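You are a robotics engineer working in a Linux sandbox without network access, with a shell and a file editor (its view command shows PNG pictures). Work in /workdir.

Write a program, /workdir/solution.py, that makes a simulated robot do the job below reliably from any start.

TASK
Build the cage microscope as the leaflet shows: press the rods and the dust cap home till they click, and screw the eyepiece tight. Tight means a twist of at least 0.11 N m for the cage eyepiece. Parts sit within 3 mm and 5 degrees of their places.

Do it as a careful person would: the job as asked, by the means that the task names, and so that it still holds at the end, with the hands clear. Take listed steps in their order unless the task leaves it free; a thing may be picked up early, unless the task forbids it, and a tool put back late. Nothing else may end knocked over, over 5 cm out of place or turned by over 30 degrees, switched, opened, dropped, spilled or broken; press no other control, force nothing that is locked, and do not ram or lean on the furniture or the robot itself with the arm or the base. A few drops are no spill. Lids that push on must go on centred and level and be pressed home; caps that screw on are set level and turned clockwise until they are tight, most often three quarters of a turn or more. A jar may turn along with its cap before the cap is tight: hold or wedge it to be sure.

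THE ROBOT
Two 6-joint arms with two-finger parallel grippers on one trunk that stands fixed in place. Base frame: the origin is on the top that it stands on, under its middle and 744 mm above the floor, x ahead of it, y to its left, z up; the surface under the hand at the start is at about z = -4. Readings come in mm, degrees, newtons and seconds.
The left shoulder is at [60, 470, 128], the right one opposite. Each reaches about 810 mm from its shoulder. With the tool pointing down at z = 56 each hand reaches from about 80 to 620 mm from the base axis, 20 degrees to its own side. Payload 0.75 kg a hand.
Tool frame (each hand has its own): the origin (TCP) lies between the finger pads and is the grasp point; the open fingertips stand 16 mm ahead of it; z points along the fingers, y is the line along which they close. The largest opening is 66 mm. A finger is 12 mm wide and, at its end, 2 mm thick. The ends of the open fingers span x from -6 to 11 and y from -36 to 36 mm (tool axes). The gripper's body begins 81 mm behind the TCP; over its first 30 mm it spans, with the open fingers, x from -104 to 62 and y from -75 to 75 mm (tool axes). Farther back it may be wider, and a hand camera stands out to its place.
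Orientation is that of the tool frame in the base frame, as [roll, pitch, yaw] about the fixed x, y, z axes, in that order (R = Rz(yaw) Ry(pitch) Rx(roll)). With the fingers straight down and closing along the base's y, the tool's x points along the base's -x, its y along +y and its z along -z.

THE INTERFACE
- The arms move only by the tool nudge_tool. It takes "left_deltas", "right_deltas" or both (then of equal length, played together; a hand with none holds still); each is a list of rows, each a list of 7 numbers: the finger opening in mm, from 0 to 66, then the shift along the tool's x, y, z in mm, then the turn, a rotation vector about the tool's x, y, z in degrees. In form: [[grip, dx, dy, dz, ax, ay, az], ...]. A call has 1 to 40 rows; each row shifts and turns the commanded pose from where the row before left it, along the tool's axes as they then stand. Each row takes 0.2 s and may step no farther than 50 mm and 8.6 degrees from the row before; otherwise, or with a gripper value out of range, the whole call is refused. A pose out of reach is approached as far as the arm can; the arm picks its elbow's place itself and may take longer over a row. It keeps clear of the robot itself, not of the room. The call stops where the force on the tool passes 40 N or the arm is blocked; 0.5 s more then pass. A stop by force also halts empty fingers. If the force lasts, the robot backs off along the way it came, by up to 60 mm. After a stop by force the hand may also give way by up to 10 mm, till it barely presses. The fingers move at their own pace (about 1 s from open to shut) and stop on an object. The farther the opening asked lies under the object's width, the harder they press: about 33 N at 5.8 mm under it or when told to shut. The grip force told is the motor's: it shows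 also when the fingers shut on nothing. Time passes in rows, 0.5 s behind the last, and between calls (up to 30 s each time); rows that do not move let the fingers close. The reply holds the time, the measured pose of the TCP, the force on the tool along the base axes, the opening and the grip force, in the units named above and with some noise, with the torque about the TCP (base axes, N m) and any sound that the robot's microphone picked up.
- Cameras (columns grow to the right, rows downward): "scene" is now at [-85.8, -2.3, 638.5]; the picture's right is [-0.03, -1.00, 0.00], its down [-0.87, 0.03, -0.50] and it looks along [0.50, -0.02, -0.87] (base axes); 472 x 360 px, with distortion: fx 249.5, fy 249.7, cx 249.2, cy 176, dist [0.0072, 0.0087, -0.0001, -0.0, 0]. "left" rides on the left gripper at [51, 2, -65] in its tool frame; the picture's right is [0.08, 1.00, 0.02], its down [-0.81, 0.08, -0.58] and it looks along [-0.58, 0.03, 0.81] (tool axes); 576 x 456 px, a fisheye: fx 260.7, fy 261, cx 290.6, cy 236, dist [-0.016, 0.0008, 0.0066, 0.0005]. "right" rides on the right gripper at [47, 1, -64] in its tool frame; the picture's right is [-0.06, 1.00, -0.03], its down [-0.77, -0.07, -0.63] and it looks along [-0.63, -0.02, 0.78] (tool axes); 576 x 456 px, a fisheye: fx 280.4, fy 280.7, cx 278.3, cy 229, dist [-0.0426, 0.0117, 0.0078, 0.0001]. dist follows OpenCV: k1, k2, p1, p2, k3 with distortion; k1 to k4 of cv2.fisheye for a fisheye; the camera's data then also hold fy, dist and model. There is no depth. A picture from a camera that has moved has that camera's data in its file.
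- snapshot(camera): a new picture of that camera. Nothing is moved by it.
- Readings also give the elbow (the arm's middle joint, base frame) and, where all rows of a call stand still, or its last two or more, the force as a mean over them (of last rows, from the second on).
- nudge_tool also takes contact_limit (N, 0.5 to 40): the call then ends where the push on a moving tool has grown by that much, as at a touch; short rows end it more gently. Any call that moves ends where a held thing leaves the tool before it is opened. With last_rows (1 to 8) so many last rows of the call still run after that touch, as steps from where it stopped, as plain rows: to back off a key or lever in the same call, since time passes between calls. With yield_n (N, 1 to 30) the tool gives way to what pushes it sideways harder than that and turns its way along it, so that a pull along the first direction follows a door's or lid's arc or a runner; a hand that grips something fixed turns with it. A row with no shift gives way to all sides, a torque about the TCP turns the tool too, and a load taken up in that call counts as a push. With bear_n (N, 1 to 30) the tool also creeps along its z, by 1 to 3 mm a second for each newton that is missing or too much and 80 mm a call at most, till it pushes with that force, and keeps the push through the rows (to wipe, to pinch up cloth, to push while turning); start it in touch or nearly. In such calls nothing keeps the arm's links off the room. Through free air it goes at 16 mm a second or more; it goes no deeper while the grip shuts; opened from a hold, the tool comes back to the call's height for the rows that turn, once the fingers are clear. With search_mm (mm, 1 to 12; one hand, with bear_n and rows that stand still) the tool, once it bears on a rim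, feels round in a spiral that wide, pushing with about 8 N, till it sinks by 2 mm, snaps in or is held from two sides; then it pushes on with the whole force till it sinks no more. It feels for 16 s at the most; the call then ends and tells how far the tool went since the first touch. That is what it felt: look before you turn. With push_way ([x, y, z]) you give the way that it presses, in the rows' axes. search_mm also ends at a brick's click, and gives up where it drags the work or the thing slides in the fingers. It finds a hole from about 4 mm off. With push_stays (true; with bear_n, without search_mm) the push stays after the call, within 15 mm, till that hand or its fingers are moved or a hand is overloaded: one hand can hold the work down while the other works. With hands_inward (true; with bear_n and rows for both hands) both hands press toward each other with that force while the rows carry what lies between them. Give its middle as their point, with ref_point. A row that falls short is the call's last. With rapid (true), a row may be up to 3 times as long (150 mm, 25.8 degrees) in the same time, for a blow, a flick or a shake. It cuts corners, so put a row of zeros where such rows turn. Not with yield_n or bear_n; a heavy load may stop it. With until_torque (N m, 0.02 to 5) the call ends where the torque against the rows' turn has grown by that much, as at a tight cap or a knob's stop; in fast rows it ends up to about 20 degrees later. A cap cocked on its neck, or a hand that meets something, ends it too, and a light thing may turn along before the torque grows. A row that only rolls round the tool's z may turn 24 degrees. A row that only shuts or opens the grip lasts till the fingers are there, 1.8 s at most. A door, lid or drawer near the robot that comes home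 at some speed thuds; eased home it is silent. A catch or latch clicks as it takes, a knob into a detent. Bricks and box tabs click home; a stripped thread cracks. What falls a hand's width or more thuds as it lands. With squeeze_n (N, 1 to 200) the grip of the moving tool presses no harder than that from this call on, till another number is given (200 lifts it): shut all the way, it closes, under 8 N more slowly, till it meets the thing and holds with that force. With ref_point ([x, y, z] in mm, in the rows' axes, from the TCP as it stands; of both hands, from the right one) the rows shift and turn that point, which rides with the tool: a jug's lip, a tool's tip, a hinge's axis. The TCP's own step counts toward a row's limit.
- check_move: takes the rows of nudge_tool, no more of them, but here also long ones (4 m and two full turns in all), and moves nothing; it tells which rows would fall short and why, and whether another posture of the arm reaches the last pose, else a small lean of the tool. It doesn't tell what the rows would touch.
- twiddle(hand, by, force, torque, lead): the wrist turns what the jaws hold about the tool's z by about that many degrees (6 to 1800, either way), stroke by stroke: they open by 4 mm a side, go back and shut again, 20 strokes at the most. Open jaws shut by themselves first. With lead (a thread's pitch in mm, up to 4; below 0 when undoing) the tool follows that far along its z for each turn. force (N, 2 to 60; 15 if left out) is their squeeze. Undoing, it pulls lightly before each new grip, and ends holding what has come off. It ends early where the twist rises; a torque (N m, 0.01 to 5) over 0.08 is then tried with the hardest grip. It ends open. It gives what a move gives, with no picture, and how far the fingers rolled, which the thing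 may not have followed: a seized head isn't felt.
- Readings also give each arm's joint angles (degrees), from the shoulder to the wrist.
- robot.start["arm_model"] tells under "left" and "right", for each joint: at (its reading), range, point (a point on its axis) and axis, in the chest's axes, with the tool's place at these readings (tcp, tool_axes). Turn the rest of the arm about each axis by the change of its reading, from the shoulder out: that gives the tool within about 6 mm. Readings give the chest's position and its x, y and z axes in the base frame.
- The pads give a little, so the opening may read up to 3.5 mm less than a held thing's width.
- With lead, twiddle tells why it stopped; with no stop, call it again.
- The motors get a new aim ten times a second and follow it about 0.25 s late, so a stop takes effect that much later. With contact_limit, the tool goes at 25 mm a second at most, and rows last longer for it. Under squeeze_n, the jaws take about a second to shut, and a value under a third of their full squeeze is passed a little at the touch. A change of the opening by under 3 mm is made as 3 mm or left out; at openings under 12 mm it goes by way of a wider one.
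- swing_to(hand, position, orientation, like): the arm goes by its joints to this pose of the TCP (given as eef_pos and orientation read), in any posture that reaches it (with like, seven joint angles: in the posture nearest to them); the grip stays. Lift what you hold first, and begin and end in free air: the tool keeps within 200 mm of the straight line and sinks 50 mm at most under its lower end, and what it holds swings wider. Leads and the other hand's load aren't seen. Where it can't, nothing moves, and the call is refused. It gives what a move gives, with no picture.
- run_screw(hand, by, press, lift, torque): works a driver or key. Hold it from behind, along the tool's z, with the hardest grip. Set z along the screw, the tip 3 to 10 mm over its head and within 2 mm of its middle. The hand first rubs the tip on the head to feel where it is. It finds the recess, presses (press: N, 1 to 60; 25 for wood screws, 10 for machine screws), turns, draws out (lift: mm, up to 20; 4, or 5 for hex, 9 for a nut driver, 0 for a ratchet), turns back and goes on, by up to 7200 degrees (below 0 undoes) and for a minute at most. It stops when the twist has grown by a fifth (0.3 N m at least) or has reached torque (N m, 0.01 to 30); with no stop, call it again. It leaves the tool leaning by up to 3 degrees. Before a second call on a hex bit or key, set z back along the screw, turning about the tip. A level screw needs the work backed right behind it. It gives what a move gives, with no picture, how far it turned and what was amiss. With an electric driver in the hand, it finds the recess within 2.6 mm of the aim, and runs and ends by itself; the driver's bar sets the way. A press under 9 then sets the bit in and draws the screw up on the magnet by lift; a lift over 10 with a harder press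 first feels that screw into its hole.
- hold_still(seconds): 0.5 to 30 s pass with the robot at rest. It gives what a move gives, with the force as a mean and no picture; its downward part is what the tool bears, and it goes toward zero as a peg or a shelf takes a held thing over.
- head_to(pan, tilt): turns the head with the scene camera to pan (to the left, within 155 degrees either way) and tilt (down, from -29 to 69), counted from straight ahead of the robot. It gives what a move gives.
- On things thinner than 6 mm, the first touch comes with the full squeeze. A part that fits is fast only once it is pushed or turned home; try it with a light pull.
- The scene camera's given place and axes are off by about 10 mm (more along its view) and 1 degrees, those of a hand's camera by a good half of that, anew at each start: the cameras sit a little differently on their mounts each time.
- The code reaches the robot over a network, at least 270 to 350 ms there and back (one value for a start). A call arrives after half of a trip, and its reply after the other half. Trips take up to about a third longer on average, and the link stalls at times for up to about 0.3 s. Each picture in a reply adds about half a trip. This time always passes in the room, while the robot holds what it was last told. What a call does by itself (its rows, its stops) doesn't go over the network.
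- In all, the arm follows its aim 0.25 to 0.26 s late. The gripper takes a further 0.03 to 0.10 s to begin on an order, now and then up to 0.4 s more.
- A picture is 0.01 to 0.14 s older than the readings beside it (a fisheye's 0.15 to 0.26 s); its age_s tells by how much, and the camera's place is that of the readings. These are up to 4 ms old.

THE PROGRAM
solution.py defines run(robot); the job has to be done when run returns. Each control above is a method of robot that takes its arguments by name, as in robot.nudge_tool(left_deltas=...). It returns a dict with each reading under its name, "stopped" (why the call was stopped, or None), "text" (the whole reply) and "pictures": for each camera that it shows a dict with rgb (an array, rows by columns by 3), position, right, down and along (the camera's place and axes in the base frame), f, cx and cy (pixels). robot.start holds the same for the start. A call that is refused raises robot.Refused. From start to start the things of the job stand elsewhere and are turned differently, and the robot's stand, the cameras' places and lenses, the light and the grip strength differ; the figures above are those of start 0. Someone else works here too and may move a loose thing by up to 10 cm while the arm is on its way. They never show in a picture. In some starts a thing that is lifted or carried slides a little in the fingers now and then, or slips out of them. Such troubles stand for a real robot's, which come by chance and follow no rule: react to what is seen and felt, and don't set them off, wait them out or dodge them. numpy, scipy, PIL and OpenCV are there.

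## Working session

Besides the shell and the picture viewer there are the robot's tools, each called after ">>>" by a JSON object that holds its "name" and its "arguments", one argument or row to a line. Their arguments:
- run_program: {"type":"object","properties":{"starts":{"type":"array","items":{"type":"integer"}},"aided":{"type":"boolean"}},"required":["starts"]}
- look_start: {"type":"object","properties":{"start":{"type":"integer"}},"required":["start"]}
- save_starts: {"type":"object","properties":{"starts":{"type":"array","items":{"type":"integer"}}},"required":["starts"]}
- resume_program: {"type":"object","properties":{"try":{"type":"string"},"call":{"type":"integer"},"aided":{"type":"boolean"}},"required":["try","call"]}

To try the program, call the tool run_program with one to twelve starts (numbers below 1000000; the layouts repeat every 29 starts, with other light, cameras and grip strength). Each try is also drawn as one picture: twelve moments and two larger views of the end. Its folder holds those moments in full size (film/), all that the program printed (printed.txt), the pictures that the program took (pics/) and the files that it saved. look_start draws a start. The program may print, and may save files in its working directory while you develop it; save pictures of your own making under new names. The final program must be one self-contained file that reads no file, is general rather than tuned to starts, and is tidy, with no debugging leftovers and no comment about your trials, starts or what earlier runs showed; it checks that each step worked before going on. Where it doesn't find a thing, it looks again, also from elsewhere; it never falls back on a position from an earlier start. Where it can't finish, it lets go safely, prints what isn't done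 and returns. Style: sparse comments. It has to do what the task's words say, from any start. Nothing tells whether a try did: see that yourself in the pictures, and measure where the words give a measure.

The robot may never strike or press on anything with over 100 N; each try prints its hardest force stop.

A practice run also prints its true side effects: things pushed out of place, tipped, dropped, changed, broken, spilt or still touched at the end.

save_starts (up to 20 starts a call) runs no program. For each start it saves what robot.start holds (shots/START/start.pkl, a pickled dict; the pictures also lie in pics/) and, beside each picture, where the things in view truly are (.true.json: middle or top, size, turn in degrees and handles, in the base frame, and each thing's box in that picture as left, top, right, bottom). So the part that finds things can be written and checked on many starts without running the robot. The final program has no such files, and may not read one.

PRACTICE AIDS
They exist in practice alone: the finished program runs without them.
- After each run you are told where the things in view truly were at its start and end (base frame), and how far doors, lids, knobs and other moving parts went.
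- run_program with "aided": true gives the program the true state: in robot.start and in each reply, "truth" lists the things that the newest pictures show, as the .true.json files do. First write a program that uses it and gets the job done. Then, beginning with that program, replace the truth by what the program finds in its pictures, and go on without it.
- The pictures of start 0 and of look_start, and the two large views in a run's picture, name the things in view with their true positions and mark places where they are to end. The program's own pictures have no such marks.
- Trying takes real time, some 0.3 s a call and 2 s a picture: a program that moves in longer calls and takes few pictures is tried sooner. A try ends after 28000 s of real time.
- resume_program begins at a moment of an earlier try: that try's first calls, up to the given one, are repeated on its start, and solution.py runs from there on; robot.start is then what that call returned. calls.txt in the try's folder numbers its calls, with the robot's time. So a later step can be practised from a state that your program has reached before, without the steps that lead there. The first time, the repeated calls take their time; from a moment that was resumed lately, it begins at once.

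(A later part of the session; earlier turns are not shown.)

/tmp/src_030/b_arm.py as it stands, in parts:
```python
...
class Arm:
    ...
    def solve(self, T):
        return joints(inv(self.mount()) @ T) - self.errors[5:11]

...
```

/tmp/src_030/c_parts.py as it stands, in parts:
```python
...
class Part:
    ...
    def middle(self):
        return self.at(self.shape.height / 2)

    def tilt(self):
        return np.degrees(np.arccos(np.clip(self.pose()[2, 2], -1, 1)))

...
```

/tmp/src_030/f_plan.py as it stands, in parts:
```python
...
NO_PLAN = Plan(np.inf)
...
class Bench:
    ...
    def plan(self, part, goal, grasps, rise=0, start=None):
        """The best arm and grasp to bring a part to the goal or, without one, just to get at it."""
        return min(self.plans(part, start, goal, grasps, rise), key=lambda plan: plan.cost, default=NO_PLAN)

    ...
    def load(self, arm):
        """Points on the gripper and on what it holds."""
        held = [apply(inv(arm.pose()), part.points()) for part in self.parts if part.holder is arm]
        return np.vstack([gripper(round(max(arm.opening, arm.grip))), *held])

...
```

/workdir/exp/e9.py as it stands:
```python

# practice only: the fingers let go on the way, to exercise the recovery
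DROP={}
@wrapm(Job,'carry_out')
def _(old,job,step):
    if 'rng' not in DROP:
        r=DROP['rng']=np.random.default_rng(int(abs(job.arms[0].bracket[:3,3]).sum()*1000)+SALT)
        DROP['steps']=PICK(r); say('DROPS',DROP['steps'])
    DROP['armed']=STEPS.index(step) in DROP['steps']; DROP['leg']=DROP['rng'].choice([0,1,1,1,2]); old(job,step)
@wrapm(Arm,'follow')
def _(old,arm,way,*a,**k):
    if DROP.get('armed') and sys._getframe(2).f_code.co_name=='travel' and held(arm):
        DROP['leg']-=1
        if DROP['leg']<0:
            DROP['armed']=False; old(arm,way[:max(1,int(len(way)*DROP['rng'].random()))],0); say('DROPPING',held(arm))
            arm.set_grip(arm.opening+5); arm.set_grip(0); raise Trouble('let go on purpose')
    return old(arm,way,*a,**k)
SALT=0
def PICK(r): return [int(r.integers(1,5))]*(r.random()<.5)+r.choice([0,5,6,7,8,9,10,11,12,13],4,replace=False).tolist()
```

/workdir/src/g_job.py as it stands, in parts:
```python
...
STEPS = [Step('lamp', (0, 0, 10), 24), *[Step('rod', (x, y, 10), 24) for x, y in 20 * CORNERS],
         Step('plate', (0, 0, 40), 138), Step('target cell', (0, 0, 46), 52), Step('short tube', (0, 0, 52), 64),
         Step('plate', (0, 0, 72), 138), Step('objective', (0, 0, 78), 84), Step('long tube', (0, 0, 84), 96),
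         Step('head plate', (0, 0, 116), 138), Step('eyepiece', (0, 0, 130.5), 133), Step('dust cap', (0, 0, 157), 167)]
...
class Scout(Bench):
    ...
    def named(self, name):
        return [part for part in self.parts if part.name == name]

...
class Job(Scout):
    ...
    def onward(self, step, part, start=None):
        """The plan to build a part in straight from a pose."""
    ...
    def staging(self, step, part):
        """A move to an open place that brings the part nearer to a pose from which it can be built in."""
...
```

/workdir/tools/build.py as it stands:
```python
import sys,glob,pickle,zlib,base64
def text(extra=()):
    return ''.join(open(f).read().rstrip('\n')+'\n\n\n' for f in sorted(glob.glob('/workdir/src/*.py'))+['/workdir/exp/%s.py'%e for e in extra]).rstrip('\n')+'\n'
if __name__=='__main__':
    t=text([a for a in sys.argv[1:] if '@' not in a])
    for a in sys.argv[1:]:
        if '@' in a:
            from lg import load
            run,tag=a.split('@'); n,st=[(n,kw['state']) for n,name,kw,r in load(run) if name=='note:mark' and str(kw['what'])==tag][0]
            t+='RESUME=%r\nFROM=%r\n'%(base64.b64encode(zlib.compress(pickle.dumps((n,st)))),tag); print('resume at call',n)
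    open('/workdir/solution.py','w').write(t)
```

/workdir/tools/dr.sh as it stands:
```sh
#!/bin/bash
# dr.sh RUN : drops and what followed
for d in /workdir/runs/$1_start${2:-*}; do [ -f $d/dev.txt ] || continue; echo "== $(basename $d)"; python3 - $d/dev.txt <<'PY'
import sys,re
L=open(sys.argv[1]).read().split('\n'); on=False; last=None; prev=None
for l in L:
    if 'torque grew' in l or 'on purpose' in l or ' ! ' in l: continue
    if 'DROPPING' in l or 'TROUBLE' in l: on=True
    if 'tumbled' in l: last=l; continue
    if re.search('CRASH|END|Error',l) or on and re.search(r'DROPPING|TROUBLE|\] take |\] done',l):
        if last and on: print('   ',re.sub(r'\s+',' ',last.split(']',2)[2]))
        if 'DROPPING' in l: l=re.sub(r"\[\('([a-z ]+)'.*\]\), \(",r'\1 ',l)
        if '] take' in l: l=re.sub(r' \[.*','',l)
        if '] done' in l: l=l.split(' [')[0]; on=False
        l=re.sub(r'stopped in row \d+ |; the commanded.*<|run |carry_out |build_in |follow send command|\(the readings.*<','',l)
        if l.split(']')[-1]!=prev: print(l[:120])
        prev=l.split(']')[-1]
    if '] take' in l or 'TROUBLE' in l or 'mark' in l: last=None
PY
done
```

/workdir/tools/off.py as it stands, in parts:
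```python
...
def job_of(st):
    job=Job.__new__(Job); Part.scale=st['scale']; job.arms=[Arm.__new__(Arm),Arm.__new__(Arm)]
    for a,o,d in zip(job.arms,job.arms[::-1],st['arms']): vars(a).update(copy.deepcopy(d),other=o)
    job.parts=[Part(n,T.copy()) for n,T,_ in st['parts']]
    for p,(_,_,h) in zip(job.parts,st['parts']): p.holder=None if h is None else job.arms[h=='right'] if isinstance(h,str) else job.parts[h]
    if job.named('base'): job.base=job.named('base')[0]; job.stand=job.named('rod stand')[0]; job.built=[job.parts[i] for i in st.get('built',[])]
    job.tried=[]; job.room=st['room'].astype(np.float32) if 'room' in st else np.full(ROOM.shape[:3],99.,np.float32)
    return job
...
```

View /workdir/v/a.png

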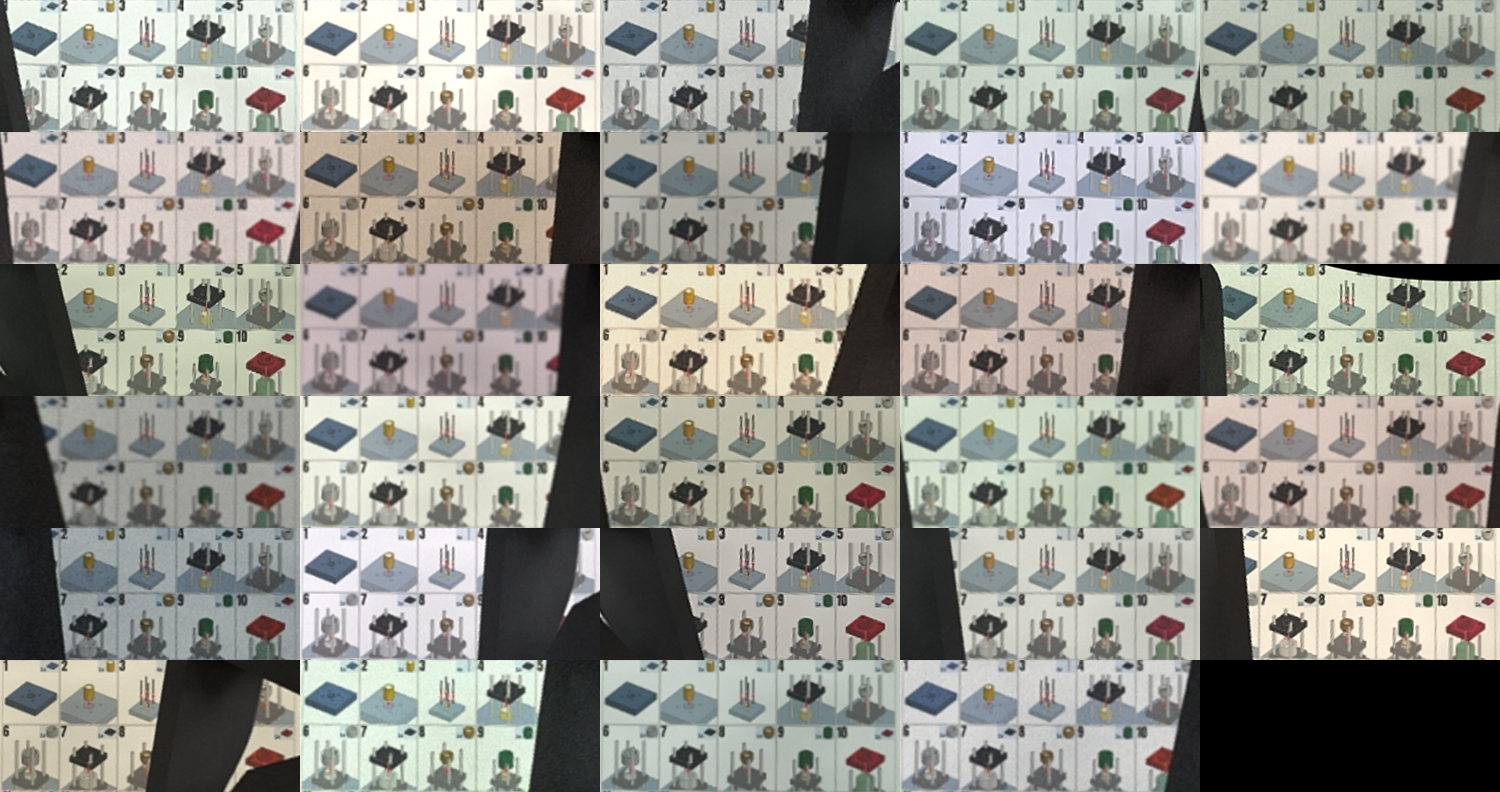

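```bash
cd /workdir/tools; cat > i3.py <<'E'
# staging dry run: i3.py RUN CALL STEP
from off import *
run,n,k=sys.argv[1],int(sys.argv[2]),int(sys.argv[3])
L=load(run); room=[kw['state']['room'] for m,nm,kw,r in L if nm=='note:mark'][0]
st=[kw['state'] for m,nm,kw,r in L if nm.startswith('note') and m>=n][0]; job=job_of({**st,'room':room})
step=STEPS[k]; part=[p for p in job.named(step.name) if p not in job.built][0]
for i in range(4):
    t=time.time(); plan=job.onward(step,part); d=job.staging(step,part) if plan.cost>12 else NO_PLAN
    print(part.middle(),round(part.tilt()),'onward',plan.cost,'staging',d.cost,round(time.time()-t))
    if d.cost+3>=plan.cost: break
    print('   ',d.arm.side,d.opening,d.arm.solve(d.start@d.grasp).round(),d.arm.solve(d.goal@d.grasp).round(),d.grasp[:3].ravel().round(1)); part.local=d.goal
E
grep -n "TROUBLE" ../runs/029_start17/dev.txt ../runs/029_start19/dev.txt | cut -c1-150 | tail -14; python3 i3.py ../runs/029_start17 147 0; python3 i3.py ../runs/029_start19 911 12
```

```text
../runs/029_start17/dev.txt:23:[145] TROUBLE the lamp cannot be reached < carry_out build_in fetch feasible
../runs/029_start17/dev.txt:26:[165] TROUBLE the lamp cannot be reached < carry_out build_in fetch feasible
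../runs/029_start17/dev.txt:29:[183] TROUBLE the lamp cannot be reached < carry_out build_in fetch feasible
../runs/029_start17/dev.txt:32:[201] TROUBLE the lamp cannot be reached < carry_out build_in fetch feasible
../runs/029_start17/dev.txt:35:[218] TROUBLE the lamp cannot be reached < carry_out build_in fetch feasible
../runs/029_start19/dev.txt:53:[198] TROUBLE the fingers are not at the rod < carry_out build_in fetch take
../runs/029_start19/dev.txt:124:[364] TROUBLE let go on purpose < carry_out build_in insert go travel
../runs/029_start19/dev.txt:149:[449] TROUBLE let go on purpose < carry_out build_in insert go travel
../runs/029_start19/dev.txt:337:[861] TROUBLE let go on purpose < carry_out build_in fetch set_down go travel
../runs/029_start19/dev.txt:355:[909] TROUBLE the eyepiece cannot be reached < carry_out build_in fetch feasible
../runs/029_start19/dev.txt:373:[956] TROUBLE the eyepiece cannot be reached < carry_out build_in fetch feasible
../runs/029_start19/dev.txt:391:[1004] TROUBLE the eyepiece cannot be reached < carry_out build_in fetch feasible
../runs/029_start19/dev.txt:409:[1052] TROUBLE the eyepiece cannot be reached < carry_out build_in fetch feasible
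../runs/029_start19/dev.txt:427:[1097] TROUBLE the eyepiece cannot be reached < carry_out build_in fetch feasible
[259.13  13.35  12.44] 90 onward inf staging 12.535798840348242 26
    right 45 [ 57.  33.  87.  33.  57. -86.] [ 76.  40.  69.  13.  70. 104.] [  0.    0.    1.  -19.    1.    0.   -0.   -3.5  -0.    1.    0.   14.5]
[130.    70.    12.44] 90 onward 9.161275690313003 staging inf 1
[  99.06 -338.37   14.28] 90 onward inf staging 11.961646767127853 22
    right 35 [ 62.   0. 143.   6.  66. 113.] [ 70.  27.  99.  38.  45. -14.] [  0.1   0.    1.  -11.4   0.    1.    0.    0.   -1.    0.    0.1  19. ]
[130.    10.    14.28] 90 onward 4.356513477385469 staging inf 1
```

```bash
cd /workdir && sed -i 's/^SALT=0/SALT=1/; s/,4,replace=False/,3,replace=False/' exp/e9.py && python3 tools/build.py dev e8 e9
```

```text
(no output)
```

>>> {"name": "run_program", "arguments": {
  "starts": [55,57,65,46,48,53,44,51,54,40,60,62],
  "aided": true
}}

```text
start 55: the program ran to its end; ended at 4170 s after 1833 calls; force stops 0; side effects: none; picture: runs/031_start55/film.png
truly, at the start (base frame, mm): cage base middle [322.0, -2.0, 4.0], turned -99.0 degrees; lamp puck middle [505.0, 288.0, 7.0], turned -8.0 degrees; cage plate middle [514.0, 215.0, -2.0], turned 149.0 degrees; target cell middle [161.0, 105.0, 1.0], turned 27.0 degrees; short spacer tube middle [521.0, 121.0, 2.0], turned 125.0 degrees; cage plate middle [433.0, 85.0, -2.0], turned -118.0 degrees; objective cell middle [95.0, -95.0, 1.0], turned 171.0 degrees; long spacer tube middle [504.0, 40.0, 8.0], turned 143.0 degrees; head plate middle [340.0, -305.0, 0.0], turned 103.0 degrees; cage rod middle [292.0, 197.0, 60.0], turned -129.0 degrees; cage rod middle [338.0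, 189.0, 60.0], turned -104.0 degrees; cage rod middle [382.0, 176.0, 60.0], turned -101.0 degrees; cage rod middle [427.0, 165.0, 60.0], turned -121.0 degrees; cage eyepiece middle [433.0, -69.0, 7.0], turned -26.0 degrees; dust cap middle [145.0, 223.0, -1.0], turned -126.0 degrees; rod stand middle [361.0, 181.0, 6.0], turned -104.0 degrees
truly, at the end (base frame, mm): cage base middle [322.0, -2.0, 4.0], turned -99.0 degrees; lamp puck middle [321.0, -2.0, 17.0], turned 172.0 degrees; cage plate middle [322.0, -1.0, 70.0], turned 172.0 degrees; short spacer tube middle [321.0, -2.0, 54.0], turned -18.0 degrees; cage plate middle [322.0, -2.0, 38.0], turned -98.0 degrees; long spacer tube middle [321.0, -2.0, 92.0], turned 17.0 degrees; head plate middle [322.0, -2.0, 116.0], turned 171.0 degrees; cage rod middle [344.0, 15.0, 66.0], turned -50.0 degrees; cage rod middle [338.0, -24.0, 66.0], turned -30.0 degrees; cage rod middle [305.0, 21.0, 66.0], turned -16.0 degrees; cage rod middle [299.0, -18.0, 66.0], turned -143.0 degrees; cage eyepiece middle [322.0, -2.0, 139.0], turned 169.0 degrees; dust cap middle [322.0, -2.0, 156.0], turned 118.0 degrees; steering mirror middle [317.0, 555.0, 40.0], turned -89.0 degrees; expander lens middle [376.0, 556.0, 40.0], turned -89.0 degrees; phase plate holder middle [252.0, 554.0, 27.0], turned -89.0 degrees
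The microscope is built.

start 57: the program ran to its end; ended at 2315 s after 1084 calls; force stops 0; side effects: none; picture: runs/031_start57/film.png
truly, at the start (base frame, mm): cage base middle [463.0, 365.0, 5.0], turned 96.0 degrees; lamp puck middle [455.0, -230.0, 8.0], turned -99.0 degrees; cage plate middle [475.0, -150.0, -1.0], turned -47.0 degrees; target cell middle [234.0, 266.0, 2.0], turned 174.0 degrees; short spacer tube middle [354.0, 296.0, 3.0], turned 23.0 degrees; cage plate middle [325.0, 55.0, -1.0], turned 121.0 degrees; objective cell middle [198.0, -264.0, 2.0], turned 65.0 degrees; long spacer tube middle [392.0, 9.0, 9.0], turned 61.0 degrees; head plate middle [238.0, -12.0, 2.0], turned -25.0 degrees; cage rod middle [249.0, 163.0, 64.0], turned -129.0 degrees; cage rod middle [299.0, 164.0, 64.0], turned -90.0 degrees; cage rod middle [344.0, 165.0, 64.0], turned -91.0 degrees; cage rod middle [392.0, 164.0, 64.0], turned -91.0 degrees; cage eyepiece middle [418.0, 61.0, 8.0], turned -117.0 degrees; dust cap middle [376.0, -247.0, 0.0], turned 149.0 degrees; steering mirror middle [312.0, 556.0, 39.0], turned -87.0 degrees
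truly, at the end (base frame, mm): cage base middle [463.0, 365.0, 5.0], turned 96.0 degrees; cage plate middle [464.0, 366.0, 74.0], turned -174.0 degrees; short spacer tube middle [462.0, 365.0, 58.0], turned 65.0 degrees; cage plate middle [463.0, 365.0, 41.0], turned -84.0 degrees; long spacer tube middle [463.0, 365.0, 97.0], turned 96.0 degrees; head plate middle [463.0, 365.0, 123.0], turned -85.0 degrees; cage rod middle [486.0, 347.0, 70.0], turned 18.0 degrees; cage rod middle [445.0, 342.0, 70.0], turned -177.0 degrees; cage rod middle [440.0, 384.0, 70.0], turned -138.0 degrees; cage eyepiece middle [463.0, 365.0, 147.0], turned -69.0 degrees; dust cap middle [463.0, 365.0, 165.0], turned 122.0 degrees; steering mirror middle [312.0, 556.0, 39.0], turned -87.0 degrees; expander lens middle [369.0, 559.0, 39.0], turned -87.0 degrees; phase plate middle [389.0, 476.0, 22.0], turned -90.0 degrees; phase plate holder middle [250.0, 553.0, 26.0], turned -87.0 degrees; beam splitter cube middle [311.0, 428.0, 5.0], turned -144.0 degrees
The microscope is built.

start 65: the program ran to its end; ended at 2547 s after 1120 calls; force stops 0; side effects: none; picture: runs/031_start65/film.png
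truly, at the start (base frame, mm): cage base middle [297.0, 19.0, 9.0], turned -81.0 degrees; lamp puck middle [145.0, 124.0, 12.0], turned -89.0 degrees; cage plate middle [387.0, -113.0, 3.0], turned -84.0 degrees; target cell middle [328.0, 250.0, 6.0], turned -18.0 degrees; short spacer tube middle [492.0, -125.0, 7.0], turned 172.0 degrees; cage plate middle [445.0, -8.0, 3.0], turned 51.0 degrees; objective cell middle [483.0, -219.0, 6.0], turned 95.0 degrees; long spacer tube middle [392.0, -188.0, 13.0], turned 145.0 degrees; head plate middle [528.0, 231.0, 6.0], turned -145.0 degrees; cage rod middle [243.0, 180.0, 62.0], turned -110.0 degrees; cage rod middle [285.0, 163.0, 62.0], turned -161.0 degrees; cage rod middle [322.0, 148.0, 62.0], turned -131.0 degrees; cage rod middle [364.0, 137.0, 62.0], turned -110.0 degrees; cage eyepiece middle [265.0, -162.0, 12.0], turned 13.0 degrees; dust cap middle [330.0, 292.0, 4.0], turned 39.0 degrees; rod stand middle [305.0, 156.0, 11.0], turned -109.0 degrees
truly, at the end (base frame, mm): cage base middle [297.0, 19.0, 9.0], turned -81.0 degrees; lamp puck middle [298.0, 19.0, 21.0], turned 85.0 degrees; cage plate middle [297.0, 19.0, 41.0], turned 8.0 degrees; cage plate middle [297.0, 19.0, 72.0], turned 9.0 degrees; long spacer tube middle [297.0, 20.0, 93.0], turned -26.0 degrees; head plate middle [298.0, 19.0, 116.0], turned -81.0 degrees; cage rod middle [319.0, 3.0, 68.0], turned -5.0 degrees; cage rod middle [282.0, -3.0, 68.0], turned 136.0 degrees; cage rod middle [276.0, 35.0, 68.0], turned 89.0 degrees; cage rod middle [313.0, 41.0, 68.0], turned 74.0 degrees; cage eyepiece middle [298.0, 19.0, 137.0], turned 40.0 degrees; dust cap middle [298.0, 19.0, 154.0], turned -125.0 degrees; steering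 mirror middle [336.0, 511.0, 50.0], turned -97.0 degrees; expander lens middle [399.0, 503.0, 49.0], turned -97.0 degrees; phase plate holder middle [266.0, 519.0, 35.0], turned -97.0 degrees; cube platform middle [466.0, 495.0, 36.0], turned -97.0 degrees
The microscope is built.

start 46: the program ran to its end; ended at 2497 s after 1140 calls; force stops 0; side effects: none; picture: runs/031_start46/film.png
truly, at the start (base frame, mm): cage base middle [338.0, -63.0, 4.0], turned 97.0 degrees; lamp puck middle [222.0, -30.0, 7.0], turned 124.0 degrees; cage plate middle [102.0, -83.0, -2.0], turned -73.0 degrees; target cell middle [384.0, 229.0, 1.0], turned 149.0 degrees; short spacer tube middle [440.0, 199.0, 2.0], turned -6.0 degrees; cage plate middle [444.0, 2.0, -2.0], turned 169.0 degrees; objective cell middle [496.0, -107.0, 1.0], turned 122.0 degrees; long spacer tube middle [219.0, -91.0, 8.0], turned 10.0 degrees; head plate middle [155.0, -323.0, 1.0], turned 141.0 degrees; cage rod middle [220.0, 43.0, 60.0], turned -74.0 degrees; cage rod middle [263.0, 55.0, 60.0], turned -74.0 degrees; cage rod middle [309.0, 67.0, 60.0], turned -105.0 degrees; cage rod middle [349.0, 76.0, 60.0], turned -108.0 degrees; cage eyepiece middle [422.0, -335.0, 7.0], turned 67.0 degrees; dust cap middle [554.0, 176.0, -1.0], turned 34.0 degrees; rod stand middle [286.0, 60.0, 6.0], turned -74.0 degrees
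truly, at the end (base frame, mm): cage base middle [338.0, -63.0, 4.0], turned 97.0 degrees; lamp puck middle [338.0, -63.0, 17.0], turned 25.0 degrees; cage plate middle [338.0, -63.0, 70.0], turned 8.0 degrees; short spacer tube middle [337.0, -63.0, 54.0], turned -163.0 degrees; cage plate middle [338.0, -63.0, 38.0], turned -82.0 degrees; long spacer tube middle [339.0, -62.0, 92.0], turned -46.0 degrees; head plate middle [338.0, -63.0, 117.0], turned -173.0 degrees; cage rod middle [355.0, -41.0, 66.0], turned -72.0 degrees; cage rod middle [316.0, -46.0, 66.0], turned 18.0 degrees; cage rod middle [321.0, -86.0, 66.0], turned -54.0 degrees; cage rod middle [360.0, -80.0, 66.0], turned -76.0 degrees; cage eyepiece middle [338.0, -63.0, 139.0], turned 136.0 degrees; dust cap middle [338.0, -63.0, 156.0], turned 56.0 degrees; steering mirror middle [366.0, 440.0, 43.0], turned -94.0 degrees; phase plate holder middle [297.0, 444.0, 29.0], turned -94.0 degrees; expander lens middle [429.0, 436.0, 43.0], turned -94.0 degrees
The microscope is built.

start 48: the program ran to its end; ended at 2121 s after 1003 calls; force stops 0; side effects: none; picture: runs/031_start48/film.png
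truly, at the start (base frame, mm): cage base middle [296.0, -171.0, 4.0], turned 68.0 degrees; lamp puck middle [392.0, 76.0, 7.0], turned -7.0 degrees; cage plate middle [231.0, -450.0, -1.0], turned 74.0 degrees; target cell middle [259.0, 178.0, 2.0], turned -41.0 degrees; short spacer tube middle [398.0, -320.0, 2.0], turned 113.0 degrees; cage plate middle [105.0, -301.0, -1.0], turned -121.0 degrees; objective cell middle [45.0, -108.0, 2.0], turned 118.0 degrees; long spacer tube middle [417.0, -393.0, 8.0], turned -71.0 degrees; head plate middle [468.0, -165.0, 1.0], turned 74.0 degrees; cage rod middle [300.0, 9.0, 58.0], turned -92.0 degrees; cage rod middle [343.0, 6.0, 58.0], turned -79.0 degrees; cage rod middle [385.0, 6.0, 58.0], turned -39.0 degrees; cage rod middle [428.0, 3.0, 58.0], turned -66.0 degrees; cage eyepiece middle [199.0, -306.0, 7.0], turned 33.0 degrees; dust cap middle [196.0, -47.0, 0.0], turned 36.0 degrees; beam splitter cube middle [306.0, 246.0, 7.0], turned -45.0 degrees
truly, at the end (base frame, mm): cage base middle [296.0, -171.0, 4.0], turned 68.0 degrees; lamp puck middle [296.0, -172.0, 17.0], turned 47.0 degrees; cage plate middle [296.0, -171.0, 67.0], turned -22.0 degrees; short spacer tube middle [295.0, -172.0, 52.0], turned -53.0 degrees; cage plate middle [296.0, -171.0, 37.0], turned -112.0 degrees; long spacer tube middle [296.0, -171.0, 88.0], turned 118.0 degrees; head plate middle [296.0, -171.0, 112.0], turned 68.0 degrees; cage rod middle [286.0, -146.0, 64.0], turned 132.0 degrees; cage rod middle [271.0, -181.0, 64.0], turned 165.0 degrees; cage rod middle [307.0, -196.0, 64.0], turned 75.0 degrees; cage rod middle [321.0, -160.0, 64.0], turned 46.0 degrees; cage eyepiece middle [296.0, -171.0, 133.0],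 turned 27.0 degrees; dust cap middle [296.0, -171.0, 149.0], turned 89.0 degrees; steering mirror middle [339.0, 383.0, 42.0], turned -103.0 degrees; expander lens middle [398.0, 369.0, 42.0], turned -103.0 degrees; phase plate holder middle [274.0, 398.0, 28.0], turned -103.0 degrees
The microscope is built.

start 53: the program ran to its end; ended at 1214 s after 468 calls; force stops 0; side effects: none; picture: runs/031_start53/film.png
truly, at the start (base frame, mm): cage base middle [272.0, -11.0, 2.0], turned -94.0 degrees; lamp puck middle [132.0, -28.0, 5.0], turned 146.0 degrees; cage plate middle [471.0, -294.0, -4.0], turned 152.0 degrees; target cell middle [272.0, -244.0, -1.0], turned -87.0 degrees; short spacer tube middle [361.0, -64.0, 0.0], turned 139.0 degrees; cage plate middle [319.0, -370.0, -4.0], turned -64.0 degrees; objective cell middle [358.0, 311.0, -1.0], turned -141.0 degrees; long spacer tube middle [424.0, -133.0, 6.0], turned 161.0 degrees; head plate middle [393.0, -215.0, -1.0], turned -151.0 degrees; cage rod middle [250.0, 132.0, 56.0], turned -41.0 degrees; cage rod middle [295.0, 132.0, 56.0], turned -71.0 degrees; cage rod middle [337.0, 136.0, 56.0], turned 169.0 degrees; cage rod middle [380.0, 139.0, 56.0], turned -44.0 degrees; cage eyepiece middle [286.0, -180.0, 5.0], turned 22.0 degrees; dust cap middle [125.0, 36.0, -3.0], turned 121.0 degrees; rod stand middle [315.0, 135.0, 4.0], turned -87.0 degrees
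truly, at the end (base frame, mm): cage base middle [272.0, -11.0, 2.0], turned -94.0 degrees; lamp puck middle [273.0, -11.0, 15.0], turned 97.0 degrees; cage plate middle [471.0, -294.0, -4.0], turned 152.0 degrees; target cell middle [272.0, -244.0, -1.0], turned -87.0 degrees; short spacer tube middle [361.0, -64.0, 0.0], turned 139.0 degrees; cage plate middle [319.0, -370.0, -4.0], turned -64.0 degrees; objective cell middle [358.0, 311.0, -1.0], turned -141.0 degrees; long spacer tube middle [424.0, -133.0, 6.0], turned 161.0 degrees; head plate middle [393.0, -215.0, -1.0], turned -151.0 degrees; cage rod middle [250.0, 132.0, 56.0], turned -41.0 degrees; cage rod middle [295.0, 132.0, 56.0], turned -71.0 degrees; cage rod middle [337.0, 136.0, 56.0], turned 169.0 degrees; cage rod middle [420.0, 62.0, -7.0], turned 110.0 degrees; cage eyepiece middle [286.0, -180.0, 5.0], turned 22.0 degrees; dust cap middle [125.0, 36.0, -3.0], turned 121.0 degrees; steering mirror middle [333.0, 454.0, 40.0], turned -85.0 degrees
Stopped: the rod cannot be reached. Not built in: rod, rod, rod, rod, plate, target cell, short tube, plate, objective, long tube, head plate, eyepiece, dust cap

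start 44: the program ran to its end; ended at 3026 s after 1290 calls; force stops 0; side effects: none; picture: runs/031_start44/film.png
truly, at the start (base frame, mm): cage base middle [147.0, -35.0, 5.0], turned -82.0 degrees; lamp puck middle [497.0, -57.0, 8.0], turned 154.0 degrees; cage plate middle [267.0, -181.0, -2.0], turned -91.0 degrees; target cell middle [163.0, -210.0, 1.0], turned 21.0 degrees; short spacer tube middle [303.0, -76.0, 2.0], turned -62.0 degrees; cage plate middle [330.0, -328.0, -2.0], turned 120.0 degrees; objective cell middle [308.0, 207.0, 1.0], turned -71.0 degrees; long spacer tube middle [336.0, -206.0, 9.0], turned 103.0 degrees; head plate middle [386.0, 17.0, 1.0], turned 95.0 degrees; cage rod middle [328.0, 115.0, 64.0], turned -63.0 degrees; cage rod middle [374.0, 122.0, 64.0], turned -81.0 degrees; cage rod middle [422.0, 130.0, 64.0], turned -81.0 degrees; cage rod middle [469.0, 139.0, 64.0], turned -46.0 degrees; cage eyepiece middle [492.0, 292.0, 8.0], turned -98.0 degrees; dust cap middle [289.0, 9.0, -1.0], turned -127.0 degrees; rod stand middle [400.0, 124.0, 7.0], turned -80.0 degrees
truly, at the end (base frame, mm): cage base middle [147.0, -35.0, 5.0], turned -82.0 degrees; cage plate middle [147.0, -35.0, 75.0], turned -172.0 degrees; cage plate middle [147.0, -35.0, 41.0], turned -172.0 degrees; head plate middle [147.0, -35.0, 125.0], turned -83.0 degrees; cage rod middle [165.0, -11.0, 71.0], turned 129.0 degrees; cage rod middle [171.0, -53.0, 71.0], turned -86.0 degrees; cage eyepiece middle [147.0, -35.0, 149.0], turned -15.0 degrees; dust cap middle [147.0, -33.0, 172.0], turned -116.0 degrees; steering mirror middle [344.0, 502.0, 40.0], turned -101.0 degrees; expander lens middle [403.0, 491.0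, 40.0], turned -101.0 degrees; phase plate holder middle [280.0, 515.0, 27.0], turned -101.0 degrees; cube platform middle [465.0, 478.0, 28.0], turned -101.0 degrees; post stand middle [372.0, 497.0, 6.0], turned -101.0 degrees; beam splitter cube middle [261.0, 411.0, 5.0], turned 3.0 degrees; beam splitter cube middle [364.0, 384.0, 5.0], turned -77.0 degrees; phase plate middle [489.0, 379.0, 18.0], turned -97.0 degrees
Stopped: the dust cap is not to be found. Not built in: dust cap

start 51: the program ran to its end; ended at 2358 s after 993 calls; force stops 0; side effects: wj eyepiece on the floor; picture: runs/031_start51/film.png
truly, at the start (base frame, mm): cage base middle [274.0, -13.0, 9.0], turned -173.0 degrees; lamp puck middle [286.0, -184.0, 12.0], turned 75.0 degrees; cage plate middle [328.0, -260.0, 3.0], turned -11.0 degrees; target cell middle [136.0, -40.0, 6.0], turned -134.0 degrees; short spacer tube middle [403.0, 241.0, 7.0], turned 122.0 degrees; cage plate middle [149.0, -296.0, 3.0], turned -150.0 degrees; objective cell middle [415.0, -92.0, 6.0], turned -94.0 degrees; long spacer tube middle [367.0, 117.0, 13.0], turned -45.0 degrees; head plate middle [264.0, 249.0, 5.0], turned 170.0 degrees; cage rod middle [164.0, 157.0, 63.0], turned -63.0 degrees; cage rod middle [207.0, 153.0, 63.0], turned 59.0 degrees; cage rod middle [250.0, 149.0, 63.0], turned -80.0 degrees; cage rod middle [293.0, 145.0, 63.0], turned 17.0 degrees; cage eyepiece middle [164.0, -181.0, 12.0], turned 0.0 degrees; dust cap middle [481.0, 40.0, 4.0], turned -109.0 degrees; phase plate middle [443.0, 350.0, 23.0], turned -109.0 degrees
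truly, at the end (base frame, mm): cage base middle [274.0, -13.0, 9.0], turned -173.0 degrees; lamp puck middle [274.0, -13.0, 21.0], turned 180.0 degrees; cage plate middle [274.0, -13.0, 41.0], turned -173.0 degrees; short spacer tube middle [274.0, -14.0, 57.0], turned -21.0 degrees; cage plate middle [274.0, -13.0, 72.0], turned 97.0 degrees; long spacer tube middle [273.0, -13.0, 93.0], turned -53.0 degrees; head plate middle [275.0, -12.0, 117.0], turned 97.0 degrees; cage rod middle [296.0, -29.0, 68.0], turned 43.0 degrees; cage rod middle [257.0, -34.0, 68.0], turned 170.0 degrees; cage rod middle [253.0, 4.0, 68.0], turned 115.0 degrees; cage rod middle [291.0, 9.0, 68.0], turned -171.0 degrees; cage eyepiece middle [-195.0, -259.0, -728.0], turned -153.0 degrees; dust cap middle [481.0, 40.0, 4.0], turned -109.0 degrees; steering mirror middle [299.0, 498.0, 42.0], turned -95.0 degrees; expander lens middle [355.0, 493.0, 42.0], turned -95.0 degrees; cube platform middle [413.0, 488.0, 31.0], turned -95.0 degrees
Stopped: the eyepiece is not to be found. Not built in: eyepiece, dust cap

start 54: the program ran to its end; ended at 3898 s after 1555 calls; force stops 0; side effects: none; picture: runs/031_start54/film.png
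truly, at the start (base frame, mm): cage base middle [243.0, -32.0, 12.0], turned -163.0 degrees; lamp puck middle [362.0, 289.0, 15.0], turned -135.0 degrees; cage plate middle [236.0, -330.0, 6.0], turned 159.0 degrees; target cell middle [426.0, 146.0, 9.0], turned -157.0 degrees; short spacer tube middle [418.0, 33.0, 10.0], turned -15.0 degrees; cage plate middle [483.0, -82.0, 6.0], turned -115.0 degrees; objective cell middle [375.0, -61.0, 9.0], turned 3.0 degrees; long spacer tube middle [389.0, -250.0, 16.0], turned -80.0 degrees; head plate middle [473.0, -163.0, 9.0], turned 169.0 degrees; cage rod middle [176.0, 117.0, 68.0], turned 136.0 degrees; cage rod middle [221.0, 116.0, 68.0], turned -13.0 degrees; cage rod middle [267.0, 116.0, 68.0], turned 136.0 degrees; cage rod middle [311.0, 117.0, 68.0], turned 88.0 degrees; cage eyepiece middle [286.0, -192.0, 15.0], turned 128.0 degrees; dust cap middle [218.0, 213.0, 7.0], turned -82.0 degrees; phase plate middle [413.0, 332.0, 28.0], turned -75.0 degrees
truly, at the end (base frame, mm): cage base middle [243.0, -32.0, 12.0], turned -163.0 degrees; cage plate middle [243.0, -33.0, 46.0], turned 17.0 degrees; short spacer tube middle [242.0, -34.0, 62.0], turned 107.0 degrees; cage plate middle [243.0, -32.0, 78.0], turned -163.0 degrees; long spacer tube middle [242.0, -31.0, 101.0], turned -44.0 degrees; head plate middle [242.0, -32.0, 125.0], turned 17.0 degrees; cage rod middle [268.0, -45.0, 75.0], turned 155.0 degrees; cage rod middle [230.0, -57.0, 75.0], turned 80.0 degrees; cage rod middle [217.0, -19.0, 75.0], turned -120.0 degrees; cage rod middle [256.0, -7.0, 75.0], turned 7.0 degrees; cage eyepiece middle [108.0, -353.0, 15.0], turned 47.0 degrees; dust cap middle [218.0, 213.0, 7.0], turned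 -82.0 degrees; expander lens middle [329.0, 466.0, 46.0], turned -89.0 degrees; steering mirror middle [272.0, 465.0, 46.0], turned -89.0 degrees; cube platform middle [389.0, 468.0, 34.0], turned -89.0 degrees; phase plate holder middle [209.0, 463.0, 33.0], turned -89.0 degrees
Stopped: the fingers are not at the eyepiece. Not built in: eyepiece, dust cap

start 40: the program ran to its end; ended at 1602 s after 640 calls; force stops 0; side effects: none; picture: runs/031_start40/film.png
truly, at the start (base frame, mm): cage base middle [253.0, -26.0, 12.0], turned -64.0 degrees; lamp puck middle [351.0, -210.0, 15.0], turned 103.0 degrees; cage plate middle [375.0, -112.0, 5.0], turned -17.0 degrees; target cell middle [443.0, 287.0, 9.0], turned 137.0 degrees; short spacer tube middle [405.0, 192.0, 10.0], turned 101.0 degrees; cage plate middle [273.0, -274.0, 5.0], turned -116.0 degrees; objective cell middle [245.0, 243.0, 9.0], turned 176.0 degrees; long spacer tube middle [420.0, 35.0, 16.0], turned 118.0 degrees; head plate middle [463.0, -56.0, 8.0], turned -75.0 degrees; cage rod middle [195.0, 168.0, 72.0], turned -77.0 degrees; cage rod middle [236.0, 148.0, 72.0], turned -140.0 degrees; cage rod middle [284.0, 135.0, 72.0], turned -70.0 degrees; cage rod middle [331.0, 113.0, 72.0], turned -110.0 degrees; cage eyepiece middle [348.0, -307.0, 15.0], turned -43.0 degrees; dust cap middle [108.0, -123.0, 7.0], turned 22.0 degrees; cage parts tray middle [531.0, -412.0, 18.0], turned -102.0 degrees
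truly, at the end (base frame, mm): cage base middle [253.0, -26.0, 12.0], turned -64.0 degrees; lamp puck middle [253.0, -25.0, 26.0], turned 60.0 degrees; cage plate middle [376.0, -112.0, 5.0], turned -17.0 degrees; target cell middle [443.0, 287.0, 9.0], turned 137.0 degrees; short spacer tube middle [405.0, 192.0, 10.0], turned 101.0 degrees; cage plate middle [273.0, -274.0, 5.0], turned -116.0 degrees; objective cell middle [247.0, 245.0, 9.0], turned 177.0 degrees; long spacer tube middle [420.0, 35.0, 16.0], turned 118.0 degrees; head plate middle [463.0, -56.0, 8.0], turned -75.0 degrees; cage rod middle [197.0, 168.0, 72.0], turned -76.0 degrees; cage rod middle [237.0, 149.0, 72.0], turned -140.0 degrees; cage rod middle [133.0, 72.0, 2.0], turned 89.0 degrees; cage rod middle [332.0, 117.0, 72.0], turned -110.0 degrees; cage eyepiece middle [348.0, -307.0, 15.0], turned -43.0 degrees; dust cap middle [108.0, -123.0, 7.0], turned 22.0 degrees; steering mirror middle [343.0, 524.0, 50.0], turned -94.0 degrees
Stopped: the rod cannot be reached. Not built in: rod, rod, rod, rod, plate, target cell, short tube, plate, objective, long tube, head plate, eyepiece, dust cap

start 60: the program ran to its end; ended at 2519 s after 1007 calls; force stops 0; side effects: none; picture: runs/031_start60/film.png
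truly, at the start (base frame, mm): cage base middle [280.0, 17.0, 7.0], turned 178.0 degrees; lamp puck middle [287.0, -266.0, 10.0], turned 168.0 degrees; cage plate middle [408.0, -70.0, 1.0], turned -89.0 degrees; target cell middle [382.0, 240.0, 4.0], turned -116.0 degrees; short spacer tube middle [374.0, -131.0, 5.0], turned 148.0 degrees; cage plate middle [483.0, 119.0, 1.0], turned 46.0 degrees; objective cell middle [458.0, 335.0, 4.0], turned 54.0 degrees; long spacer tube middle [218.0, -223.0, 11.0], turned 34.0 degrees; head plate middle [363.0, -249.0, 4.0], turned 35.0 degrees; cage rod middle [233.0, 185.0, 65.0], turned -53.0 degrees; cage rod middle [279.0, 175.0, 65.0], turned -99.0 degrees; cage rod middle [324.0, 166.0, 65.0], turned -101.0 degrees; cage rod middle [369.0, 156.0, 65.0], turned -144.0 degrees; cage eyepiece middle [314.0, 323.0, 10.0], turned 76.0 degrees; dust cap middle [302.0, 237.0, 2.0], turned 87.0 degrees; cage parts tray middle [547.0, -447.0, 11.0], turned -114.0 degrees
truly, at the end (base frame, mm): cage base middle [280.0, 17.0, 7.0], turned 178.0 degrees; cage plate middle [279.0, 18.0, 75.0], turned -2.0 degrees; target cell middle [280.0, 17.0, 51.0], turned 31.0 degrees; short spacer tube middle [279.0, 18.0, 59.0], turned 147.0 degrees; cage plate middle [280.0, 17.0, 42.0], turned -92.0 degrees; objective cell middle [458.0, 335.0, 4.0], turned 54.0 degrees; long spacer tube middle [218.0, -223.0, 11.0], turned 34.0 degrees; head plate middle [363.0, -249.0, 4.0], turned 35.0 degrees; cage rod middle [301.0, 37.0, 71.0], turned 10.0 degrees; cage rod middle [300.0, -4.0, 71.0], turned -18.0 degrees; cage rod middle [258.0, -3.0, 71.0], turned -25.0 degrees; cage rod middle [260.0, 39.0, 71.0], turned -70.0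 degrees; cage eyepiece middle [314.0, 323.0, 10.0], turned 76.0 degrees; dust cap middle [302.0, 237.0, 2.0], turned 87.0 degrees; steering mirror middle [368.0, 497.0, 44.0], turned -74.0 degrees; phase plate holder middle [304.0, 479.0, 30.0], turned -74.0 degrees
Stopped: the plate is not to be found. Not built in: plate, objective, long tube, head plate, eyepiece, dust cap

start 62: the program ran to its end; ended at 3314 s after 1246 calls; force stops 0; side effects: none; picture: runs/031_start62/film.png
truly, at the start (base frame, mm): cage base middle [207.0, -40.0, 5.0], turned 50.0 degrees; lamp puck middle [103.0, -260.0, 8.0], turned 94.0 degrees; cage plate middle [392.0, -23.0, -1.0], turned -102.0 degrees; target cell middle [461.0, 15.0, 2.0], turned 153.0 degrees; short spacer tube middle [182.0, -143.0, 3.0], turned 33.0 degrees; cage plate middle [351.0, -280.0, -1.0], turned 116.0 degrees; objective cell middle [187.0, 328.0, 2.0], turned -108.0 degrees; long spacer tube middle [436.0, 86.0, 9.0], turned -90.0 degrees; head plate middle [459.0, 230.0, 1.0], turned 69.0 degrees; cage rod middle [233.0, 130.0, 62.0], turned -70.0 degrees; cage rod middle [275.0, 123.0, 62.0], turned -132.0 degrees; cage rod middle [323.0, 121.0, 62.0], turned -82.0 degrees; cage rod middle [370.0, 118.0, 62.0], turned -94.0 degrees; cage eyepiece middle [358.0, -85.0, 8.0], turned -26.0 degrees; dust cap middle [194.0, -336.0, 0.0], turned 152.0 degrees; phase plate middle [376.0, 321.0, 19.0], turned -63.0 degrees
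truly, at the end (base frame, mm): cage base middle [388.0, 117.0, 5.0], turned -63.0 degrees; lamp puck middle [388.0, 117.0, 18.0], turned 159.0 degrees; cage plate middle [435.0, -32.0, -1.0], turned -105.0 degrees; target cell middle [395.0, 115.0, 55.0], turned -124.0 degrees; short spacer tube middle [394.0, 115.0, 56.0], turned 102.0 degrees; cage plate middle [388.0, 118.0, 40.0], turned -153.0 degrees; objective cell middle [187.0, 328.0, 2.0], turned -108.0 degrees; long spacer tube middle [471.0, 131.0, 9.0], turned -70.0 degrees; head plate middle [459.0, 230.0, 1.0], turned 69.0 degrees; cage rod middle [379.0, 90.0, 68.0], turned 91.0 degrees; cage rod middle [360.0, 126.0, 68.0], turned -116.0 degrees; cage rod middle [415.0, 109.0, 68.0], turned -159.0 degrees; cage rod middle [396.0, 145.0, 68.0], turned 6.0 degrees; cage eyepiece middle [358.0, -85.0, 8.0], turned -26.0 degrees; dust cap middle [194.0, -336.0, 0.0], turned 152.0 degrees; expander lens middle [334.0, 467.0, 40.0], turned -98.0 degrees
Stopped: the fingers missed the short tube. Not built in: short tube, plate, objective, long tube, head plate, eyepiece, dust cap
```

```bash
cd /workdir && for s in 53 40 62 60; do tools/dr.sh 031 $s | tail -32; done
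```

```text
bash: tools/dr.sh: Permission denied
bash: tools/dr.sh: Permission denied
bash: tools/dr.sh: Permission denied
bash: tools/dr.sh: Permission denied
```

```bash
cd /workdir && for s in 53 40 62 60; do bash tools/dr.sh 031 $s | tail -32; done
```

```text
== 031_start53
[133] DROPPING rod [381.0, 138.0, 201.0], -44.0, 0))]
     0.78 [425. 71. 0.] 90 cpu 144
[208] TROUBLE the rod cannot be reached < fetch feasible
     0.59 [ 297. -172. 14.] 90 cpu 191
[468] END 1 real 1578 cpu 217
== 031_start40
[94] DROPPING lamp [301.0, -90.0, 76.0], 25.0, 0))]
     0.93 [ 321. -134. 15.] 0 cpu 128
[147] take lamp right cost 2.91 lean 0
[190] done lamp
[206] DROPPING rod [285.0, 107.0, 127.0], -51.0, 3))]
     0.59 [284. 198. 3.] 90 cpu 163
[289] take rod left cost 11.21 lean -106
[302] TROUBLE (left hand): the held thing left the tool move 
     0.58 [276. 201. 3.] 90 cpu 209
[392] take rod left cost 11.51 lean 90
[425] TROUBLE the rod cannot be reached < fetch feasible
     0.64 [ 342. -310. 16.] 90 cpu 267
[640] END 1 real 1929 cpu 296
== 031_start62
[101] DROPPING lamp [190.0, -73.0, 71.0], 61.0, 1))]
     0.78 [ 126. -126. 13.] 90 cpu 164
[158] take lamp right cost 10.72 lean 42
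[243] done lamp
[515] DROPPING short tube [207.0, -40.0, 174.0], -158.0, 1))]
     0.8 [202. -32. 62.] 1 cpu 248
[579] take short tube right cost 15.42 lean 54
[591] TROUBLE the fingers missed the short tube < fetch take
     0.77 [204. -32. 64.] 3 cpu 315
[664] take short tube left cost 15.98 lean 58
[678] TROUBLE the fingers missed the short tube < fetch take
     0.63 [360. -80. 15.] 90 cpu 511
[1075] take short tube right cost 16.63 lean 54
[1087] TROUBLE the fingers missed the short tube < fetch take
     0.7 [205. -34. 62.] 8 cpu 580
[1149] take short tube left cost 15.44 lean 15
[1162] TROUBLE the fingers missed the short tube < fetch take
     0.82 [202. -35. 64.] 2 cpu 631
[1221] take short tube left cost 17.25 lean 58
[1235] TROUBLE the fingers missed the short tube < fetch take
[1246] END 7 real 3662 cpu 661
== 031_start60
[408] DROPPING target cell [382.0, 241.0, 53.0], -117.0, 0))]
     0.86 [358. 291. 9.] 180 cpu 177
[464] take target cell left cost 16.8 lean 135
     0.71 [410. 29. 13.] 90 cpu 240
[537] take target cell right cost 10.51 lean -45
[576] take target cell left cost 7.54 lean 54
[633] done target cell
[686] DROPPING plate [280.0, 18.0, 184.0], -2.0, 1))]
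     0.14 [ 161. -455. 28.] 90 cpu 507
[1003] TROUBLE the plate is not to be found < recover locate seek
[1007] END 8 real 2925 cpu 508
```

```bash
cd /workdir/tools && grep -l "held thing left" ../runs/0[23]*/dev.txt | while read f; do grep "TROUBLE.*held thing left" $f | sed "s|^|$(basename $(dirname $f)) |; s/; the commanded.*</ </; s/TROUBLE stopped in//; s/the held thing left the tool//; s/follow send command//; s/run \|carry_out \|build_in //g" ; done; ls -d ../runs/02[0-9]* ../runs/03* | wc -l
```

```text
027_start13 [486]  row 33 (left hand):  < insert travel 
027_start23 [231]  row 4 (right hand):  < insert travel 
027_start27 [199]  row 5 (left hand):  < insert travel 
028_start12 [740]  row 7 (left hand):  < take move 
028_start2 [485]  row 24 (left hand):  < locate views go park travel 
028_start7 [801]  row 18 (right hand):  < insert travel 
028_start7 [912]  row 7 (right hand):  < take move 
029_start18 [1103]  row 6 (left hand):  < insert go travel 
030_start61 [557]  row 7 (right hand):  < take move 
030_start75 [485]  row 3 (left hand):  < insert go travel 
030_start75 [711]  row 3 (right hand):  < insert go travel 
031_start40 [302]  row 7 (left hand):  < move 
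031_start55 [958]  row 3 (left hand):  < insert go travel 
78
```

```bash
cd /workdir && for s in 44 54 55 51; do bash tools/dr.sh 031 $s | tail -34; done
```

```text
== 031_start44
[98] DROPPING lamp [497.0, -56.0, 108.0], 154.0, 0))]
[127] take lamp right cost 4.61 lean 42
[172] done lamp
[604] DROPPING long tube [335.0, -206.0, 57.0], 103.0, 0))]
     0.93 [ 343. -213. 17.] 0 cpu 250
[656] take long tube right cost 5.83 lean 54
[824] done long tube
[978] DROPPING dust cap [147.0, -34.0, 190.0], -119.0, 0))]
     0.23 [ 132. -103. 21.] 121 cpu 477
[1287] TROUBLE the dust cap is not to be found < recover locate seek
[1290] END 13 real 3541 cpu 477
     0.67 [ 109. -353. 15.] 90 cpu 277
[523] take plate right cost 6.79 lean 42
[576] done plate
[639] DROPPING short tube [285.0, 4.0, 205.0], 29.0, 1))]
     0.74 [354. -39. 18.] 90 cpu 316
[706] take short tube left cost 14.91 lean 53
[742] take short tube left cost 9.93 lean 58
[815] done short tube
[827] TROUBLE the plate is not where it was < fetch take confirm
     0.89 [454. -4. 5.] 0 cpu 366
[889] take plate left cost 6.98 lean 30
[928] done plate
[1021] DROPPING long tube [388.0, -250.0, 63.0], -80.0, 0))]
     0.86 [ 411. -218. 18.] 90 cpu 415
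[1070] take long tube right cost 8.91 lean 45
[1111] take long tube right cost 7.04 lean 54
[1145] done long tube
[1191] TROUBLE the fingers are not at the eyepiece < fetch take
     0.73 [ 109. -354. 15.] 90 cpu 495
[1247] take eyepiece right cost 9.69 lean -45
[1262] TROUBLE the fingers are not at the eyepiece < fetch take
     0.68 [ 109. -353. 15.] 90 cpu 539
[1316] take eyepiece right cost 10.72 lean 45
[1332] TROUBLE the fingers are not at the eyepiece < fetch take
     0.7 [ 109. -353. 15.] 90 cpu 583
[1397] take eyepiece right cost 11.19 lean -45
[1416] TROUBLE the fingers are not at the eyepiece < fetch take
     0.72 [ 109. -353. 15.] 90 cpu 629
[1469] take eyepiece right cost 12.23 lean 45
[1485] TROUBLE the fingers are not at the eyepiece < fetch take
     0.71 [ 109. -353. 15.] 90 cpu 676
[1536] take eyepiece right cost 12.68 lean -45
[1551] TROUBLE the fingers are not at the eyepiece < fetch take
[1555] END 12 real 4001 cpu 698
== 031_start55
[101] TROUBLE the lamp is not where it was < fetch take confirm
     0.85 [424. 265. 15.] 0 cpu 161
[148] take lamp left cost 3.02 lean 0
[163] DROPPING lamp [350.0, 26.0, 180.0], -12.0, 0))]
     0.88 [199. 70. 15.] 180 cpu 182
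[231] take lamp left cost 17.4 lean -135
[281] take lamp right cost 8.4 lean 42
[431] TROUBLE the lamp does not go in < insert
     0.72 [433. -67. 15.] 90 cpu 284
[667] take lamp right cost 2.97 lean 0
[718] done lamp
[958] TROUBLE (left hand): the held thing left the tool insert go travel 
     0.89 [411. 82. 6.] 0 cpu 341
[1022] take plate left cost 7.91 lean 30
[1064] done plate
[1079] DROPPING target cell [214.0, 59.0, 169.0], 44.0, 2))]
     0.81 [287. 127. 9.] 180 cpu 376
[1138] take target cell left cost 16.71 lean -127
     0.68 [180. 48. 12.] 90 cpu 444
[1210] take target cell left cost 10.74 lean -45
[1245] take target cell left cost 8.24 lean 54
[1301] done target cell
[1349] DROPPING plate [513.0, 218.0, 45.0], 148.0, 1))]
     0.9 [516. 230. 6.] 0 cpu 513
[1400] take plate left cost 7.03 lean 30
[1454] done plate
[1833] END 14 real 4380 cpu 580
== 031_start51
[87] DROPPING lamp [273.0, -13.0, 60.0], 173.0, 0))]
     0.92 [276. -11. 24.] 1 cpu 128
[149] done lamp
[668] DROPPING eyepiece [248.0, -47.0, 212.0], -69.0, 26))]
     0.33 [321. -5. 20.] 123 cpu 433
[990] TROUBLE the eyepiece is not to be found < recover locate seek
[993] END 12 real 2907 cpu 434
```

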